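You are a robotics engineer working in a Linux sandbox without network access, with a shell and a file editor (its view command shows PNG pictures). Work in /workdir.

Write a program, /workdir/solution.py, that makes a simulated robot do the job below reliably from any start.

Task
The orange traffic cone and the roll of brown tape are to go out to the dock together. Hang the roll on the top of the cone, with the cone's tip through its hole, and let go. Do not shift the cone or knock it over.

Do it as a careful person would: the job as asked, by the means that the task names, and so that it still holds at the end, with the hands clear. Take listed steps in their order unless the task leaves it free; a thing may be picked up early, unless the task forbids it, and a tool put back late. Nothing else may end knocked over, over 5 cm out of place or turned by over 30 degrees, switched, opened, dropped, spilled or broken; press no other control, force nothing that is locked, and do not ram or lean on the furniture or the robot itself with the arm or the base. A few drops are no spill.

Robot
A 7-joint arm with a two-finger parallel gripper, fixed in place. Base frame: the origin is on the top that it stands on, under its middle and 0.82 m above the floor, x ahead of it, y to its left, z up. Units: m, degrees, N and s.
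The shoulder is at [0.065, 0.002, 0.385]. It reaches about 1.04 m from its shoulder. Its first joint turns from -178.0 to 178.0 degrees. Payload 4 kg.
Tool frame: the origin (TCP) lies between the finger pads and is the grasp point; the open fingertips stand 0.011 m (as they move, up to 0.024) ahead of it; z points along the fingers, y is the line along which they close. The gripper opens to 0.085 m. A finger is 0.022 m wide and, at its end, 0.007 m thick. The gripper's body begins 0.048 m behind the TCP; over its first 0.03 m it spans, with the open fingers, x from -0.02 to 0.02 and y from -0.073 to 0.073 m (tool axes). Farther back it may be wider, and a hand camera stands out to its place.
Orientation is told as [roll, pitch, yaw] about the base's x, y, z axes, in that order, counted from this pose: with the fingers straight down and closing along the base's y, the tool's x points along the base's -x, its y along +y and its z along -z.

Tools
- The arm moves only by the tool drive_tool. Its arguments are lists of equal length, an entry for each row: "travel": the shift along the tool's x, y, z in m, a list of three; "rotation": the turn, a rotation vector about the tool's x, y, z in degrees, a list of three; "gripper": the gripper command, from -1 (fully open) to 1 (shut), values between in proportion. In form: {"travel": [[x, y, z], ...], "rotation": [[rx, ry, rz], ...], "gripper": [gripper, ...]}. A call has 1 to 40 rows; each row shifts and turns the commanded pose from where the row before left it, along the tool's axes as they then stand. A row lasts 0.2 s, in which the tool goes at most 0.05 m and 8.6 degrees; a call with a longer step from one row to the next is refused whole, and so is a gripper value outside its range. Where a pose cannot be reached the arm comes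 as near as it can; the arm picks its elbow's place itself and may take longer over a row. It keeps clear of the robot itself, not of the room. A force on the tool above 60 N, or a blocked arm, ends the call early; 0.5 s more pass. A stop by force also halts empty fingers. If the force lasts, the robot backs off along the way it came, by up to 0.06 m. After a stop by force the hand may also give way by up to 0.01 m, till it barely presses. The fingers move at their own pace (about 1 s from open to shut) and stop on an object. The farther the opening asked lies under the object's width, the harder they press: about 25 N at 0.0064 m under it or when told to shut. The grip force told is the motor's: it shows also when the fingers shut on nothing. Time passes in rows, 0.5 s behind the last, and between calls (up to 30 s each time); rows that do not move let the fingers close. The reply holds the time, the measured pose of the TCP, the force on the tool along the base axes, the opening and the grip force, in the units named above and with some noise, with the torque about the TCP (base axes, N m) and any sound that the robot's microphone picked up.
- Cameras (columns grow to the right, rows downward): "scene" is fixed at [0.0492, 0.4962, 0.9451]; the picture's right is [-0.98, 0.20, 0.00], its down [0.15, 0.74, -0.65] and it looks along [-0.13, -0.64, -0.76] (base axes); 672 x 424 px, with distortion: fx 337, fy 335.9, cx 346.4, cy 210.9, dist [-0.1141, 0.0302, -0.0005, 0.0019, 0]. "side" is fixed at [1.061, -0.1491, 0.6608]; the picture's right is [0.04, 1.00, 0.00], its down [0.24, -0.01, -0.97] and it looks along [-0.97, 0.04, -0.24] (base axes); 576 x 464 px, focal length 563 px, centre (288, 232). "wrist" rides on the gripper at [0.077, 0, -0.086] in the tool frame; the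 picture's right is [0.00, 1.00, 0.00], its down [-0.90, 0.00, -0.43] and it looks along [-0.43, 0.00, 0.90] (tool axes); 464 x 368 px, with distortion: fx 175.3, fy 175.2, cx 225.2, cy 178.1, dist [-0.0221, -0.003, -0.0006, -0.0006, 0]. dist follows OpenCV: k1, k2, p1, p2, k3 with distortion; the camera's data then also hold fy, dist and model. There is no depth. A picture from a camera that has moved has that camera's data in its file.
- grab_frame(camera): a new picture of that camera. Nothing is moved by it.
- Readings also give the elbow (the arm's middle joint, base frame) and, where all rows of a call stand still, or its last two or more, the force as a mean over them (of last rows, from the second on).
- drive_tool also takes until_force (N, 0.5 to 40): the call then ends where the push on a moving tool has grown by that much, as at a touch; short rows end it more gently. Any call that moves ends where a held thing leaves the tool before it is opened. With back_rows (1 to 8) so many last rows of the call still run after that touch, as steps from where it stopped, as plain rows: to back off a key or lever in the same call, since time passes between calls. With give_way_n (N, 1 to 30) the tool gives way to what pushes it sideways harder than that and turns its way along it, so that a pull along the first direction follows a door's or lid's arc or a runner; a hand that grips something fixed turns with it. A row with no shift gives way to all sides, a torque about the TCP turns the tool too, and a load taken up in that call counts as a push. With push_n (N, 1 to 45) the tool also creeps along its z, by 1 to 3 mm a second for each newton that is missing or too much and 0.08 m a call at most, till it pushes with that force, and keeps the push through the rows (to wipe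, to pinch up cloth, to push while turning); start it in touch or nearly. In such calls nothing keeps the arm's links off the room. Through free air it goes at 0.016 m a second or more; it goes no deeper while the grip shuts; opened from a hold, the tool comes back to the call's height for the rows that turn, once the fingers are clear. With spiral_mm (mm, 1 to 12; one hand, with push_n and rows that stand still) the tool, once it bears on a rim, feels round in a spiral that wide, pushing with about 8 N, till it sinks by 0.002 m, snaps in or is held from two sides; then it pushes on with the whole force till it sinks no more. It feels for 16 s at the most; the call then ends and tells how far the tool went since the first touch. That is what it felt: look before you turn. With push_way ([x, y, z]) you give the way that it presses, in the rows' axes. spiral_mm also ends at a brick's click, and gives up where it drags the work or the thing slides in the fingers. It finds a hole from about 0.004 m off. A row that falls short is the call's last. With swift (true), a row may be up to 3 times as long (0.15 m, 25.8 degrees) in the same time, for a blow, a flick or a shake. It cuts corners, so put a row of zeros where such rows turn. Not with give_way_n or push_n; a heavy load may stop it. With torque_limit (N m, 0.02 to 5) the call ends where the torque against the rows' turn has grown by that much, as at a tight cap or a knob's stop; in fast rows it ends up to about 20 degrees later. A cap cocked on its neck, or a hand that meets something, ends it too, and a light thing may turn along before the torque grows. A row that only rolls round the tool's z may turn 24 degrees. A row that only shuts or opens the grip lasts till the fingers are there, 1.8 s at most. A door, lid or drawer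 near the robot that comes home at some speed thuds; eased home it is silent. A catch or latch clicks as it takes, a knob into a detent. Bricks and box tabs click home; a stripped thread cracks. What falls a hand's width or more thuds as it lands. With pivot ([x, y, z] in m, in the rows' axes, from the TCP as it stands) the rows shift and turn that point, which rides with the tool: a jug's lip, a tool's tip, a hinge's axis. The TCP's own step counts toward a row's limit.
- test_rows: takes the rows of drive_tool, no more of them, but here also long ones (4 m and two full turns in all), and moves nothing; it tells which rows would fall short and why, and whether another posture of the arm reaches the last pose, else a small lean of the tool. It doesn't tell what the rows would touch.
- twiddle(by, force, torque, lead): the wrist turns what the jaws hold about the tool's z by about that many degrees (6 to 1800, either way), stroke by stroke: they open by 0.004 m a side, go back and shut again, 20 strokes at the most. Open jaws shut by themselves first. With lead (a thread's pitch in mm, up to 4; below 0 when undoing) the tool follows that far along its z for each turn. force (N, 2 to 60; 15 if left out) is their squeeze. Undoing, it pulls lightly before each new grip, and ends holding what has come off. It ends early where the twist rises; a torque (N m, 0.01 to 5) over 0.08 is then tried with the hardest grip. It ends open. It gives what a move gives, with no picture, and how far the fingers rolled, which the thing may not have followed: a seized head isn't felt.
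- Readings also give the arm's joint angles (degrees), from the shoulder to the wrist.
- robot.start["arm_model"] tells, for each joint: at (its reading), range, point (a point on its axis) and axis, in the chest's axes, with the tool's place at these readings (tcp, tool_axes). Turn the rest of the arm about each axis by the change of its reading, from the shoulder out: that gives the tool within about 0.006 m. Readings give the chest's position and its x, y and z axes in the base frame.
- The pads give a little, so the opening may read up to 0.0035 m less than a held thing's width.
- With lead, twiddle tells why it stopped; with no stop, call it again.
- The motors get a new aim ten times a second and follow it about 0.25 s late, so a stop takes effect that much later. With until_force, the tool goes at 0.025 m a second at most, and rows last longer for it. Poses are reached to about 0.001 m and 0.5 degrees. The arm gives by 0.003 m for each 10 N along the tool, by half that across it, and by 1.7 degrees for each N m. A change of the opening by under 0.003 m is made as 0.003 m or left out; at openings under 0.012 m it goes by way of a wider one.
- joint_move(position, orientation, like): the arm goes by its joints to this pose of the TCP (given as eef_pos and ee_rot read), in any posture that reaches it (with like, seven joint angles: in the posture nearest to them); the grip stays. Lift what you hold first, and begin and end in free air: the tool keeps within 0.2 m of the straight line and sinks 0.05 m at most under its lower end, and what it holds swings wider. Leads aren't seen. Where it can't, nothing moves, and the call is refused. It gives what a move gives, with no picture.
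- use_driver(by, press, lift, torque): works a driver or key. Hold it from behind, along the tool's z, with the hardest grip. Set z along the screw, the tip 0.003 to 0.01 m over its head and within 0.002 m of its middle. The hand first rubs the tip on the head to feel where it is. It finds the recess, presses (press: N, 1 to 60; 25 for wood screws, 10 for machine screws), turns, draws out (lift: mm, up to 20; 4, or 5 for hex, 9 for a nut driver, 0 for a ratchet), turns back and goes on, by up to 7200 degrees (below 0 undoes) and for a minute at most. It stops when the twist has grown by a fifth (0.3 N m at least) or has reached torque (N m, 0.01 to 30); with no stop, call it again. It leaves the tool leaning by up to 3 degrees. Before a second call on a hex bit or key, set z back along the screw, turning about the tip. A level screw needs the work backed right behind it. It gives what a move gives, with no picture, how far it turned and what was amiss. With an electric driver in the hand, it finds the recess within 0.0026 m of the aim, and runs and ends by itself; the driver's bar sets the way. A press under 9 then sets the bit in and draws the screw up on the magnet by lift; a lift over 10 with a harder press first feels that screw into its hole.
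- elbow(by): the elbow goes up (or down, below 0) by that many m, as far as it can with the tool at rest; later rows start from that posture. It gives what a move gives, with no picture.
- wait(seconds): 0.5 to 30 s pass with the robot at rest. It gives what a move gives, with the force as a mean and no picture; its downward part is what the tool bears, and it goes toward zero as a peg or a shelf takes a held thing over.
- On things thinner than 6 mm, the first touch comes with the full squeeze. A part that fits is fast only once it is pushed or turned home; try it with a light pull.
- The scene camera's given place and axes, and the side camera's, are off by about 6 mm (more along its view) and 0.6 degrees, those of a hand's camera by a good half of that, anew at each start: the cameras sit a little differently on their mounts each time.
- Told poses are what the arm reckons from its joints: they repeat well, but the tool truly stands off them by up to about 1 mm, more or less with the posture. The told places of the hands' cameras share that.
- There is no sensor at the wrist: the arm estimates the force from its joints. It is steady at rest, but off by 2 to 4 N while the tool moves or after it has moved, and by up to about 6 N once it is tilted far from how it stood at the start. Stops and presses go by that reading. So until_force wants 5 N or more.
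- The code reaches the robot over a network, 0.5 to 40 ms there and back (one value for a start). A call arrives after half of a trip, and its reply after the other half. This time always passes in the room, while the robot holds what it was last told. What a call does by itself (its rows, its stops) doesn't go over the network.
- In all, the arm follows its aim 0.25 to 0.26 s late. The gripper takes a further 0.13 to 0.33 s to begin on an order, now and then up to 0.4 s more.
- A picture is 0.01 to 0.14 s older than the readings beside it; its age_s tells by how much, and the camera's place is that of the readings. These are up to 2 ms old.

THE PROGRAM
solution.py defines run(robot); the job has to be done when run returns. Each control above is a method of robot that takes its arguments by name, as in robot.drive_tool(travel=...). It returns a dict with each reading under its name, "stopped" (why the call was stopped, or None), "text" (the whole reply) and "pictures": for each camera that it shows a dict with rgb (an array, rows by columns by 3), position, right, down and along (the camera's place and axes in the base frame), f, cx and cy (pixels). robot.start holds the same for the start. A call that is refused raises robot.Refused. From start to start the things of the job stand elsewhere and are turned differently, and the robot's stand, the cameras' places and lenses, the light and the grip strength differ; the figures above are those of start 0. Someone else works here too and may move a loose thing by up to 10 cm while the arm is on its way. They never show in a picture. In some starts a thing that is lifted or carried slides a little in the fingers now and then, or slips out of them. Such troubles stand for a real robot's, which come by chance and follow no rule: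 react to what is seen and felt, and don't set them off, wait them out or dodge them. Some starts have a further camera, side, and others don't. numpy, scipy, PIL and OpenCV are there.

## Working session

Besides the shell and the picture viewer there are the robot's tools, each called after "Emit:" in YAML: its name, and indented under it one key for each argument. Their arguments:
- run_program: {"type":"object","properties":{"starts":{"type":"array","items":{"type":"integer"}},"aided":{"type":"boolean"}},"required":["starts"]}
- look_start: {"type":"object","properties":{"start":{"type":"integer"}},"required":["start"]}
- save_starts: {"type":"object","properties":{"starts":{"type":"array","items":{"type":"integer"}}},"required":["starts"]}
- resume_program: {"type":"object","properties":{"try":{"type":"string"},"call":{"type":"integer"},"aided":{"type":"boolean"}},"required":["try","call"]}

Start 0 reads:
time_s: 0.0
eef_pos: [0.3752, -0.0146, 0.5948]
ee_rot: [-0.1, 0.1, -0.2]
ft_force: [0.0, 0.0, 0.0]
moment: [0.0, 0.0, 0.0]
grip_width: 0.0852
gripper_force: 0.0
joint angles: [109.0, -22.6, 74.3, 70.8, 23.9, 113.8, 154.0]
elbow: [0.1198, -0.144, 0.776]
chest position: [-0.0, 0.0, 0.3848]
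chest axes: [[1.0, -0.0004, 0.0], [0.0004, 1.0, 0.0], [0.0, 0.0, 1.0]]
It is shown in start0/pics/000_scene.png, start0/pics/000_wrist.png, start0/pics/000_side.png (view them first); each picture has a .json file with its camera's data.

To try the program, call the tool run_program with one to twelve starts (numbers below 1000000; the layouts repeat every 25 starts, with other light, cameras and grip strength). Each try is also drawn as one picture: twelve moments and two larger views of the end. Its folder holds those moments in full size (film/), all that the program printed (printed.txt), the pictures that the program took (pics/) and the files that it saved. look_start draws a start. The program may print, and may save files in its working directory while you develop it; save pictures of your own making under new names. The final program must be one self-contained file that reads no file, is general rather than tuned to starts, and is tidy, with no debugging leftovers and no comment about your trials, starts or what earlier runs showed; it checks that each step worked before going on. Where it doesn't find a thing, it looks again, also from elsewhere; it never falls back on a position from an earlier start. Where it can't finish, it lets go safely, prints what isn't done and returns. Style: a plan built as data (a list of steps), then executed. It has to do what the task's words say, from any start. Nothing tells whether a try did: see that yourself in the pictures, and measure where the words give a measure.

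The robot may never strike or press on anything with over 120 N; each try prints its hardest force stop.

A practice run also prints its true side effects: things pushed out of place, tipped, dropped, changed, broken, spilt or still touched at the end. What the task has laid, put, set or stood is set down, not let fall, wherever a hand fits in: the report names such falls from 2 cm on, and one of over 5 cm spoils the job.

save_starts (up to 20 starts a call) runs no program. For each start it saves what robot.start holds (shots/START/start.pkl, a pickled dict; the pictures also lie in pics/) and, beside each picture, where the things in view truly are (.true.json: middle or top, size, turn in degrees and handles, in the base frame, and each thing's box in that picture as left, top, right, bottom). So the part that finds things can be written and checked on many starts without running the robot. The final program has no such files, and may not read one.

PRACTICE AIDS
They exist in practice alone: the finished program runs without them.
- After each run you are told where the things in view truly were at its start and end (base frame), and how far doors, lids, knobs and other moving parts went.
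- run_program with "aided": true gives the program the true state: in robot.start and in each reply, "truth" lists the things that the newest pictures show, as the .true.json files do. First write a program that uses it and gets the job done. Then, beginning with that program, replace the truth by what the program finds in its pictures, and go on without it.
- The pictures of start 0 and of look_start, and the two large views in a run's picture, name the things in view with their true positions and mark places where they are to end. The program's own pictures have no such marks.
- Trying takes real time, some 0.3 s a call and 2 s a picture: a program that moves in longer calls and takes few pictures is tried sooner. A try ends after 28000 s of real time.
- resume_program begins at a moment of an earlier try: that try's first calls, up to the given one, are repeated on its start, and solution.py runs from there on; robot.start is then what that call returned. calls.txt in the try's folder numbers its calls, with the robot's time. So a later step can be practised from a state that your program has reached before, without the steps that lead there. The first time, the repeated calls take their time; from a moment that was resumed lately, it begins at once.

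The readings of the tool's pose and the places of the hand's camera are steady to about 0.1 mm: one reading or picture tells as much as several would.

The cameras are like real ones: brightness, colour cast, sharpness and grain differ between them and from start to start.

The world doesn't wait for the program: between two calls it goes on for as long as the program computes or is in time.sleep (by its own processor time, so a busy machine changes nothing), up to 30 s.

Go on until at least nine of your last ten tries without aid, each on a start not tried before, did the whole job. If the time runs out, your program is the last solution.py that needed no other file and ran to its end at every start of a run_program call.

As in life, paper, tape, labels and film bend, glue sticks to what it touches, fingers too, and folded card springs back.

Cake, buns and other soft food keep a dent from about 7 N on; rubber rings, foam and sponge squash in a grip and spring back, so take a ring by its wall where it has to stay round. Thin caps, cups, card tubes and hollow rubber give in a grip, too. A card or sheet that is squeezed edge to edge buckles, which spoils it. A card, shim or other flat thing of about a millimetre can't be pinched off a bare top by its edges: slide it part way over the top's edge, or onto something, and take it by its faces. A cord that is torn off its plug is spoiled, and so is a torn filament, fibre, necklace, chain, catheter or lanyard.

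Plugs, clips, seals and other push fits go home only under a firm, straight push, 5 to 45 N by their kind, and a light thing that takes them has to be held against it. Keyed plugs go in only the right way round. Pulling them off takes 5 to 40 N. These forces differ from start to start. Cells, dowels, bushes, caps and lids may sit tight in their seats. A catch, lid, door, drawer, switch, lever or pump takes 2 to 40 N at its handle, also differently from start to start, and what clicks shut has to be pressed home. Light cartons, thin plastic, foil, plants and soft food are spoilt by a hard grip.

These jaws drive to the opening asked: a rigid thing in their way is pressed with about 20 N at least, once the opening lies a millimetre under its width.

```bash
cd /workdir; ls -laR . | head -50; cat start0/pics/*.json; nproc; python3 -V
```

```text
.:
total 16
drwxr-xr-x  4 agent agent 4096 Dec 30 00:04 .
drwxr-xr-x 22 root  root  4096 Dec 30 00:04 ..
drwxr-xr-x  2 agent agent 4096 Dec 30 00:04 pics
drwxr-xr-x  3 agent agent 4096 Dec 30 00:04 start0

./pics:
total 8
drwxr-xr-x 2 agent agent 4096 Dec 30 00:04 .
drwxr-xr-x 4 agent agent 4096 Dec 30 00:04 ..

./start0:
total 12
drwxr-xr-x 3 agent agent 4096 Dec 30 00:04 .
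drwxr-xr-x 4 agent agent 4096 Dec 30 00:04 ..
drwxr-xr-x 2 agent agent 4096 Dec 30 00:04 pics

./start0/pics:
total 980
drwxr-xr-x 2 agent agent   4096 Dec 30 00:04 .
drwxr-xr-x 3 agent agent   4096 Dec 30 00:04 ..
-rw-r--r-- 1 agent agent    274 Jan  1  1970 000_scene.json
-rw-r--r-- 1 agent agent 373740 Jan  1  1970 000_scene.png
-rw-r--r-- 1 agent agent    197 Jan  1  1970 000_side.json
-rw-r--r-- 1 agent agent 385153 Jan  1  1970 000_side.png
-rw-r--r-- 1 agent agent    276 Jan  1  1970 000_wrist.json
-rw-r--r-- 1 agent agent 215284 Jan  1  1970 000_wrist.png
{"position": [0.0492, 0.4962, 0.9451], "right": [-0.9788, 0.2048, 0.0], "down": [0.155, 0.7406, -0.6538], "along": [-0.1339, -0.64, -0.7567], "f": 337.0, "cx": 346.4, "cy": 210.9, "fy": 335.9, "dist": [-0.1141, 0.0302, -0.0005, 0.0019, 0], "model": "radial", "age_s": 0.065}{"position": [1.061, -0.1491, 0.6608], "right": [0.0402, 0.9992, 0.0], "down": [0.2365, -0.0095, -0.9716], "along": [-0.9708, 0.0391, -0.2367], "f": 562.7, "cx": 288.0, "cy": 232.0, "age_s": 0.068}{"position": [0.2989, -0.0134, 0.6807], "right": [0.0033, 1.0, -0.0032], "down": [0.904, -0.0016, 0.4276], "along": [0.4275, -0.0043, -0.904], "f": 175.3, "cx": 225.2, "cy": 178.1, "fy": 175.2, "dist": [-0.0221, -0.003, -0.0006, -0.0006, 0], "model": "radial", "age_s": 0.025}2
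Python 3.13.15
```

View /workdir/start0/pics/000_scene.png

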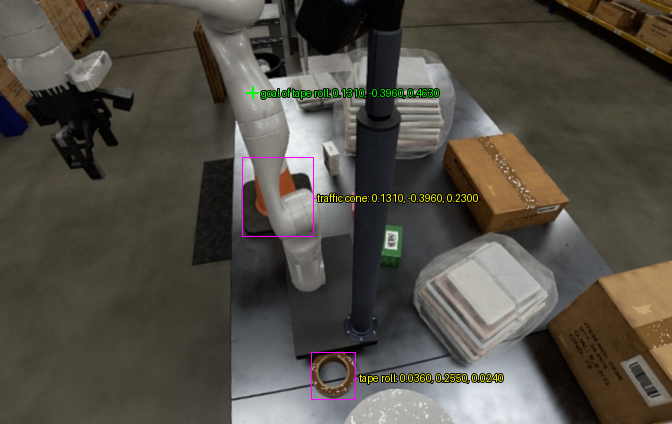

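View /workdir/start0/pics/000_wrist.png

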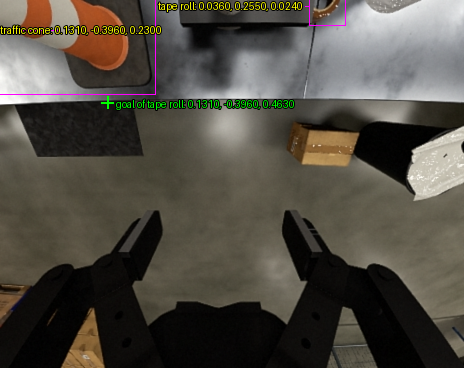

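View /workdir/start0/pics/000_side.png

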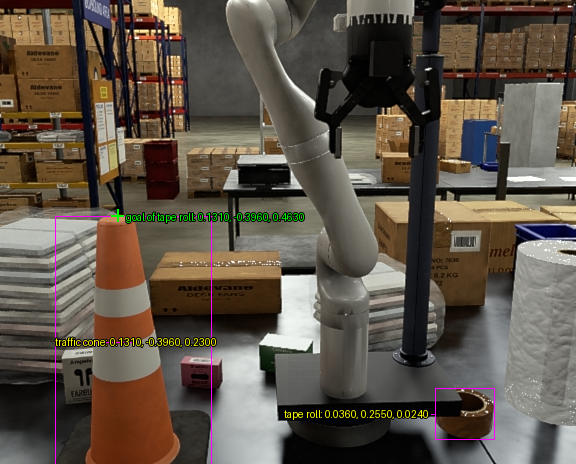

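Emit:
save_starts:
  starts: [0,1,2,3,4,5,6,7,8,9,10,11,12,13,14]

```text
shots/0: start.pkl, pics/000_scene.true.json, pics/000_wrist.true.json, pics/000_side.true.json
shots/1: start.pkl, pics/000_scene.true.json, pics/000_wrist.true.json, pics/000_side.true.json
shots/2: start.pkl, pics/000_scene.true.json, pics/000_wrist.true.json, pics/000_side.true.json
shots/3: start.pkl, pics/000_scene.true.json, pics/000_wrist.true.json, pics/000_side.true.json
shots/4: start.pkl, pics/000_scene.true.json, pics/000_wrist.true.json, pics/000_side.true.json
shots/5: start.pkl, pics/000_scene.true.json, pics/000_wrist.true.json, pics/000_side.true.json
shots/6: start.pkl, pics/000_scene.true.json, pics/000_wrist.true.json, pics/000_side.true.json
shots/7: start.pkl, pics/000_scene.true.json, pics/000_wrist.true.json, pics/000_side.true.json
shots/8: start.pkl, pics/000_scene.true.json, pics/000_wrist.true.json, pics/000_side.true.json
shots/9: start.pkl, pics/000_scene.true.json, pics/000_wrist.true.json, pics/000_side.true.json
shots/10: start.pkl, pics/000_scene.true.json, pics/000_wrist.true.json, pics/000_side.true.json
shots/11: start.pkl, pics/000_scene.true.json, pics/000_wrist.true.json, pics/000_side.true.json
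shots/12: start.pkl, pics/000_scene.true.json, pics/000_wrist.true.json, pics/000_side.true.json
shots/13: start.pkl, pics/000_scene.true.json, pics/000_wrist.true.json, pics/000_side.true.json
shots/14: start.pkl, pics/000_scene.true.json, pics/000_wrist.true.json, pics/000_side.true.json
```

```bash
cd /workdir; ls shots/0 shots/0/pics; cat shots/0/pics/*.true.json; python3 -c "
import pickle,numpy as np
s=pickle.load(open('shots/0/start.pkl','rb'))
for k,v in s.items():
    if k=='pictures':
        for c,p in v.items(): print(c,{a:(b.shape if a=='rgb' else b) for a,b in p.items()})
    else: print(k,v)
"
```

```text
shots/0:
pics
start.pkl

shots/0/pics:
000_scene.json
000_scene.png
000_scene.true.json
000_side.json
000_side.png
000_side.true.json
000_wrist.json
000_wrist.png
000_wrist.true.json
{"time_s": 0.0, "things": [{"name": "tape roll", "centre": [0.036, 0.255, 0.024], "size": [0.111, 0.111, 0.048], "yaw": 81.0, "tilt": 0, "foot_top_z": [0.0, 0.048], "box": [311, 352, 355, 399]}, {"name": "traffic cone", "centre": [0.131, -0.396, 0.23], "size": [0.27, 0.27, 0.46], "yaw": 1.0, "tilt": 0, "foot_top_z": [0.0, 0.46], "box": [242, 157, 313, 236]}]}{"time_s": 0.0, "things": [{"name": "tape roll", "centre": [0.036, 0.255, 0.024], "size": [0.111, 0.111, 0.048], "yaw": 81.0, "tilt": 0, "foot_top_z": [0.0, 0.048], "box": [435, 388, 494, 439]}, {"name": "traffic cone", "centre": [0.131, -0.396, 0.23], "size": [0.27, 0.27, 0.46], "yaw": 1.0, "tilt": 0, "foot_top_z": [0.0, 0.46], "box": [55, 216, 211, 464]}]}{"time_s": 0.0, "things": [{"name": "tape roll", "centre": [0.036, 0.255, 0.024], "size": [0.111, 0.111, 0.048], "yaw": 81.0, "tilt": 0, "foot_top_z": [0.0, 0.048], "box": [309, -35, 345, 25]}, {"name": "traffic cone", "centre": [0.131, -0.396, 0.23], "size": [0.27,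 0.27, 0.46], "yaw": 1.0, "tilt": 0, "foot_top_z": [0.0, 0.46], "box": [-34, -39, 155, 94]}]}stopped None
text time_s: 0.0
eef_pos: [0.3752, -0.0146, 0.5948]
ee_rot: [-0.1, 0.1, -0.2]
ft_force: [0.0, 0.0, 0.0]
moment: [0.0, 0.0, 0.0]
grip_width: 0.0852
gripper_force: 0.0
joint angles: [109.0, -22.6, 74.3, 70.8, 23.9, 113.8, 154.0]
elbow: [0.1198, -0.144, 0.776]
chest position: [-0.0, 0.0, 0.3848]
chest axes: [[1.0, -0.0004, 0.0], [0.0004, 1.0, 0.0], [0.0, 0.0, 1.0]]
time_s 0.0
eef_pos [0.3752, -0.0146, 0.5948]
ee_rot [-0.1, 0.1, -0.2]
ft_force [0.0, 0.0, 0.0]
moment [0.0, 0.0, 0.0]
grip_width 0.0852
gripper_force 0.0
joint angles [109.0, -22.6, 74.3, 70.8, 23.9, 113.8, 154.0]
elbow [0.1198, -0.144, 0.776]
chest position [-0.0, 0.0, 0.3848]
chest axes [[1.0, -0.0004, 0.0], [0.0004, 1.0, 0.0], [0.0, 0.0, 1.0]]
scene {'position': array([0.0492, 0.4962, 0.9451]), 'right': array([-0.9788,  0.2048,  0.    ]), 'down': array([ 0.155 ,  0.7406, -0.6538]), 'along': array([-0.1339, -0.64  , -0.7567]), 'f': 337.0, 'cx': 346.4, 'cy': 210.9, 'fy': 335.9, 'dist': array([-0.1141,  0.0302, -0.0005,  0.0019,  0.    ]), 'model': 'radial', 'age_s': 0.065, 'rgb': (424, 672, 3)}
wrist {'position': array([ 0.2989, -0.0134,  0.6807]), 'right': array([ 0.0033,  1.    , -0.0032]), 'down': array([ 0.904 , -0.0016,  0.4276]), 'along': array([ 0.4275, -0.0043, -0.904 ]), 'f': 175.3, 'cx': 225.2, 'cy': 178.1, 'fy': 175.2, 'dist': array([-0.0221, -0.003 , -0.0006, -0.0006,  0.    ]), 'model': 'radial', 'age_s': 0.025, 'rgb': (368, 464, 3)}
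side {'position': array([ 1.061 , -0.1491,  0.6608]), 'right': array([0.0402, 0.9992, 0.    ]), 'down': array([ 0.2365, -0.0095, -0.9716]), 'along': array([-0.9708,  0.0391, -0.2367]), 'f': 562.7, 'cx': 288.0, 'cy': 232.0, 'age_s': 0.068, 'rgb': (464, 576, 3)}
arm_model {'at': [108.99, -22.62, 74.28, 70.82, 23.94, 113.79, 154.0], 'range': [[-175.0, 175.0], [-126.0, 126.0], [-175.0, 175.0], [2.0, 145.0], [-175.0, 175.0], [-117.0, 117.0], [-175.0, 175.0]], 'point': [[0.06, 0.0, -0.1283], [0.0651, 0.0017, 0.0], [0.0974, -0.0727, 0.1942], [0.1203, -0.1444, 0.3908], [0.2885, -0.0563, 0.4769], [0.3758, -0.0138, 0.5194], [0.3755, -0.014, 0.352]], 'axis': [[0.0, 0.0, 1.0], [-0.9456, -0.3254, 0.0], [-0.1252, 0.3637, -0.9231], [-0.5453, 0.752, 0.3702], [-0.8239, -0.3997, -0.4017], [-0.4359, 0.9, -0.0015], [0.001, 0.0022, 1.0]], 'slides': [False, False, False, False, False, False, False], 'tcp': [0.3754, -0.0143, 0.2099], 'tool_axes': [[-1.0, 0.0027, 0.001], [0.0027, 1.0, -0.0022], [-0.001, -0.0022, -1.0]]}
```

```bash
cd /workdir; cat > /tmp/m.py <<'E'
import pickle,json,numpy as np,cv2,sys,os
ids=[int(a) for a in sys.argv[2:]]
rows=[]
for i in ids:
    s=pickle.load(open(f'shots/{i}/start.pkl','rb'))
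    t={}
    for c in s['pictures']:
        for th in json.load(open(f'shots/{i}/pics/000_{c}.true.json'))['things']: t[th['name']]=th
    print(i,s['eef_pos'],s['ee_rot'],s['joint angles'],s['chest position'],s['arm_model']['point'][1], list(s['pictures']))
    for c in ('scene','side'):
        if c in s['pictures']: print('    ',c,s['pictures'][c]['position'],s['pictures'][c]['along'],s['pictures'][c]['f'],s['pictures'][c]['rgb'].shape)
    for k,v in t.items(): print('    ',k,v['centre'],v['size'],v['yaw'])
    ims=[]
    for c in ('scene','wrist','side'):
        if c in s['pictures']:
            im=s['pictures'][c]['rgb'][:,:,::-1]
            im=cv2.resize(im,(int(im.shape[1]*400/im.shape[0]),400))
        else: im=np.zeros((400,400,3),np.uint8)
        ims.append(im)
    r=np.hstack(ims); R=np.zeros((400,1750,3),np.uint8); R[:,:min(1750,r.shape[1])]=r[:,:1750]
    cv2.putText(R,str(i),(5,30),0,1,(0,255,255),2)
    rows.append(R)
cv2.imwrite(sys.argv[1],np.vstack(rows))
E
python3 /tmp/m.py /tmp/a.png 1 2 3 4; python3 /tmp/m.py /tmp/b.png 5 6 7 8; python3 /tmp/m.py /tmp/c.png 9 10 11 ;python3 /tmp/m.py /tmp/d.png 12 13 14
```

```text
1 [0.3659, 0.0885, 0.595] [0.0, -0.1, -0.1] [122.0, -13.8, 84.8, 70.5, 14.7, 110.0, 147.7] [-0.0002, 0.0001, 0.3848] [0.0646, 0.0028, 0.0] ['scene', 'wrist', 'side']
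     scene [0.4004 0.6454 0.786 ] [ 0.0675 -0.7927 -0.6059] 329.9 (424, 672, 3)
     side [-0.1574  0.7877  0.6232] [ 0.6488 -0.7228 -0.238 ] 496.7 (464, 576, 3)
     tape roll [0.705, 0.32, 0.024] [0.111, 0.111, 0.048] 87.0
     traffic cone [0.353, -0.006, 0.23] [0.27, 0.27, 0.46] -176.0
2 [0.2266, 0.3002, 0.636] [0.0, 0.0, 0.0] [65.5, 8.7, 6.4, 53.9, -1.1, 117.5, 120.4] [0.0, 0.0, 0.3847] [0.0649, -0.0022, 0.0] ['scene', 'wrist', 'side']
     scene [0.3987 0.4965 0.945 ] [-0.2387 -0.5947 -0.7677] 352.2 (424, 672, 3)
     side [ 0.8181 -0.6775  0.7061] [-0.4674  0.8089 -0.3568] 443.1 (464, 576, 3)
     tape roll [0.677, 0.129, 0.024] [0.111, 0.111, 0.048] 175.0
     traffic cone [0.329, 0.021, 0.23] [0.27, 0.27, 0.46] 147.0
3 [0.2697, 0.2624, 0.5947] [-0.1, 0.0, 0.0] [54.6, 5.1, 4.1, 66.3, -0.4, 108.7, 129.3] [-0.0001, -0.0002, 0.3847] [0.0644, -0.0031, 0.0] ['scene', 'wrist', 'side']
     scene [0.3999 0.4957 0.7855] [-0.0028 -0.7333 -0.6799] 388.1 (424, 672, 3)
     side [ 1.0419 -0.5596  0.5891] [-0.6776  0.692  -0.2489] 420.4 (464, 576, 3)
     tape roll [0.677, 0.156, 0.024] [0.111, 0.111, 0.048] 3.0
     traffic cone [0.374, -0.002, 0.23] [0.27, 0.27, 0.46] -179.0
4 [0.212, -0.3109, 0.5948] [0.0, -0.1, 0.1] [-38.9, 6.5, 30.9, 65.4, -3.6, 109.0, -111.5] [0.0001, 0.0, 0.3846] [0.0566, -0.0042, 0.0] ['scene', 'wrist', 'side']
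     scene [ 0.4002 -0.6461  0.9451] [ 0.0301  0.6669 -0.7445] 314.6 (424, 672, 3)
     side [1.071  0.0721 0.6453] [-0.9747 -0.0876 -0.2057] 550.3 (464, 576, 3)
     tape roll [-0.004, -0.366, 0.024] [0.111, 0.111, 0.048] 64.0
     traffic cone [0.317, 0.167, 0.23] [0.27, 0.27, 0.46] 40.0
5 [0.373, 0.0516, 0.5955] [0.4, 0.0, 0.1] [120.8, -22.6, 74.7, 70.5, 23.6, 113.6, 142.8] [0.0001, -0.0001, 0.3848] [0.0646, 0.0028, 0.0] ['scene', 'wrist', 'side']
     scene [0.3987 0.6454 0.7862] [-0.2264 -0.7817 -0.5811] 369.0 (424, 672, 3)
     side [ 1.3053 -0.2294  0.6329] [-0.8937  0.2851 -0.3463] 383.9 (464, 576, 3)
     tape roll [0.73, 0.12, 0.024] [0.111, 0.111, 0.048] 22.0
     traffic cone [0.306, 0.017, 0.23] [0.27, 0.27, 0.46] -64.0
6 [0.3738, -0.0415, 0.6264] [0.0, -0.1, 0.0] [51.3, 5.9, 70.3, 62.7, -6.1, 115.1, -163.7] [0.0001, -0.0001, 0.385] [0.0642, -0.0034, 0.0] ['scene', 'wrist', 'side']
     scene [ 0.0544 -0.6476  0.7866] [ 0.7523  0.4232 -0.5049] 323.4 (424, 672, 3)
     side [ 0.7684 -1.0594  0.6323] [-0.3768  0.8566 -0.3523] 371.7 (464, 576, 3)
     tape roll [0.557, -0.461, 0.024] [0.111, 0.111, 0.048] -64.0
     traffic cone [0.407, -0.161, 0.23] [0.27, 0.27, 0.46] 135.0
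7 [0.3766, 0.0031, 0.595] [0.0, -0.1, 0.0] [112.3, -22.8, 74.1, 70.7, 24.1, 113.8, 150.8] [0.0001, -0.0001, 0.3849] [0.065, 0.002, 0.0] ['scene', 'wrist', 'side']
     scene [ 0.4028 -0.6461  0.7862] [ 0.4838  0.6562 -0.5791] 344.1 (424, 672, 3)
     side [1.0254 0.8118 0.6351] [-0.5522 -0.7897 -0.2671] 469.0 (464, 576, 3)
     tape roll [0.729, 0.052, 0.024] [0.111, 0.111, 0.048] -38.0
     traffic cone [0.436, 0.107, 0.23] [0.27, 0.27, 0.46] -84.0
8 [0.3584, -0.1133, 0.595] [0.0, 0.0, 0.0] [-3.2, 2.5, 19.3, 69.2, -0.9, 108.5, -157.7] [-0.0, -0.0001, 0.3847] [0.0597, -0.0054, 0.0] ['scene', 'wrist', 'side']
     scene [0.2194 0.4953 0.7861] [-0.1011 -0.8065 -0.5825] 277.7 (424, 672, 3)
     side [-0.1918  0.5425  0.7384] [ 0.7192 -0.6078 -0.3367] 530.6 (464, 576, 3)
     tape roll [0.751, 0.138, 0.024] [0.111, 0.111, 0.048] 127.0
     traffic cone [0.408, 0.057, 0.23] [0.27, 0.27, 0.46] -136.0
9 [0.3758, 0.0231, 0.595] [0.0, -0.1, 0.0] [115.2, -22.0, 75.0, 70.7, 23.3, 113.4, 148.4] [0.0003, 0.0, 0.3848] [0.0649, 0.0023, 0.0] ['scene', 'wrist', 'side']
     scene [ 0.4005 -0.6452  0.7862] [ 0.0963  0.8142 -0.5725] 303.5 (424, 672, 3)
     side [-0.1308  0.7306  0.6254] [ 0.5406 -0.8114 -0.2222] 501.7 (464, 576, 3)
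     tape roll [0.688, 0.095, 0.024] [0.111, 0.111, 0.048] -156.0
     traffic cone [0.332, 0.04, 0.23] [0.27, 0.27, 0.46] 118.0
10 [0.1813, 0.3297, 0.595] [0.0, 0.0, 0.0] [75.0, 7.2, 6.7, 63.8, -0.9, 109.0, 111.4] [0.0001, -0.0002, 0.3849] [0.0652, -0.0014, 0.0] ['scene', 'wrist', 'side']
     scene [ 0.4022 -0.4956  0.7864] [ 0.3824  0.7517 -0.5373] 295.3 (424, 672, 3)
     side [1.1918 1.0535 0.8483] [-0.6003 -0.7029 -0.3815] 596.6 (464, 576, 3)
     tape roll [0.704, 0.195, 0.024] [0.111, 0.111, 0.048] 44.0
     traffic cone [0.319, 0.12, 0.23] [0.27, 0.27, 0.46] -108.0
11 [-0.089, 0.3655, 0.5951] [0.0, 0.0, 0.0] [154.5, 22.2, 76.6, 57.1, -24.0, 115.4, 90.3] [-0.0, 0.0001, 0.3848] [0.0623, 0.0048, 0.0] ['scene', 'wrist', 'side']
     scene [0.3968 0.4997 0.9447] [-0.5494 -0.0533 -0.8338] 273.7 (424, 672, 3)
     side [ 0.8803 -0.325   0.5251] [-0.7328  0.6731 -0.1   ] 521.7 (464, 576, 3)
     tape roll [0.309, 0.643, 0.024] [0.111, 0.111, 0.048] -119.0
     traffic cone [0.223, 0.215, 0.23] [0.27, 0.27, 0.46] -103.0
12 [0.3083, -0.2161, 0.5948] [0.0, 0.0, 0.0] [-15.8, 3.9, 28.8, 68.0, -2.0, 108.6, -136.1] [-0.0001, -0.0, 0.3849] [0.0585, -0.0052, 0.0] ['scene', 'wrist', 'side']
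     scene [ 0.4015 -0.4959  0.7856] [ 0.2533  0.6915 -0.6765] 308.3 (424, 672, 3)
     side [0.6606 0.9258 0.5646] [-0.076  -0.9764 -0.2021] 427.7 (464, 576, 3)
     tape roll [0.87, 0.104, 0.024] [0.111, 0.111, 0.048] -133.0
     traffic cone [0.535, 0.126, 0.23] [0.27, 0.27, 0.46] -170.0
13 [0.3358, 0.1707, 0.5951] [0.0, 0.0, 0.0] [34.7, 3.5, 3.6, 68.0, -0.2, 108.5, 148.8] [-0.0001, 0.0001, 0.3849] [0.0631, -0.0044, 0.0] ['scene', 'wrist', 'side']
     scene [ 0.0517 -0.4964  0.7853] [ 0.2758  0.6192 -0.7352] 261.9 (424, 672, 3)
     side [ 1.1006 -0.0512  0.7838] [-0.9032  0.2086 -0.3752] 529.9 (464, 576, 3)
     tape roll [0.054, -0.286, 0.024] [0.111, 0.111, 0.048] 69.0
     traffic cone [0.417, 0.311, 0.23] [0.27, 0.27, 0.46] 110.0
14 [0.3528, -0.1308, 0.595] [0.0, 0.0, 0.0] [-7.4, 2.7, 18.4, 69.0, -0.9, 108.5, -154.5] [-0.0001, 0.0002, 0.3848] [0.0593, -0.0053, 0.0] ['scene', 'wrist', 'side']
     scene [0.4011 0.494  0.7841] [ 0.1403 -0.7361 -0.6622] 301.7 (424, 672, 3)
     side [0.8175 0.8858 0.7155] [-0.3676 -0.8386 -0.4019] 403.4 (464, 576, 3)
     tape roll [0.784, 0.219, 0.024] [0.111, 0.111, 0.048] -169.0
     traffic cone [0.349, 0.033, 0.23] [0.27, 0.27, 0.46] -54.0
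```

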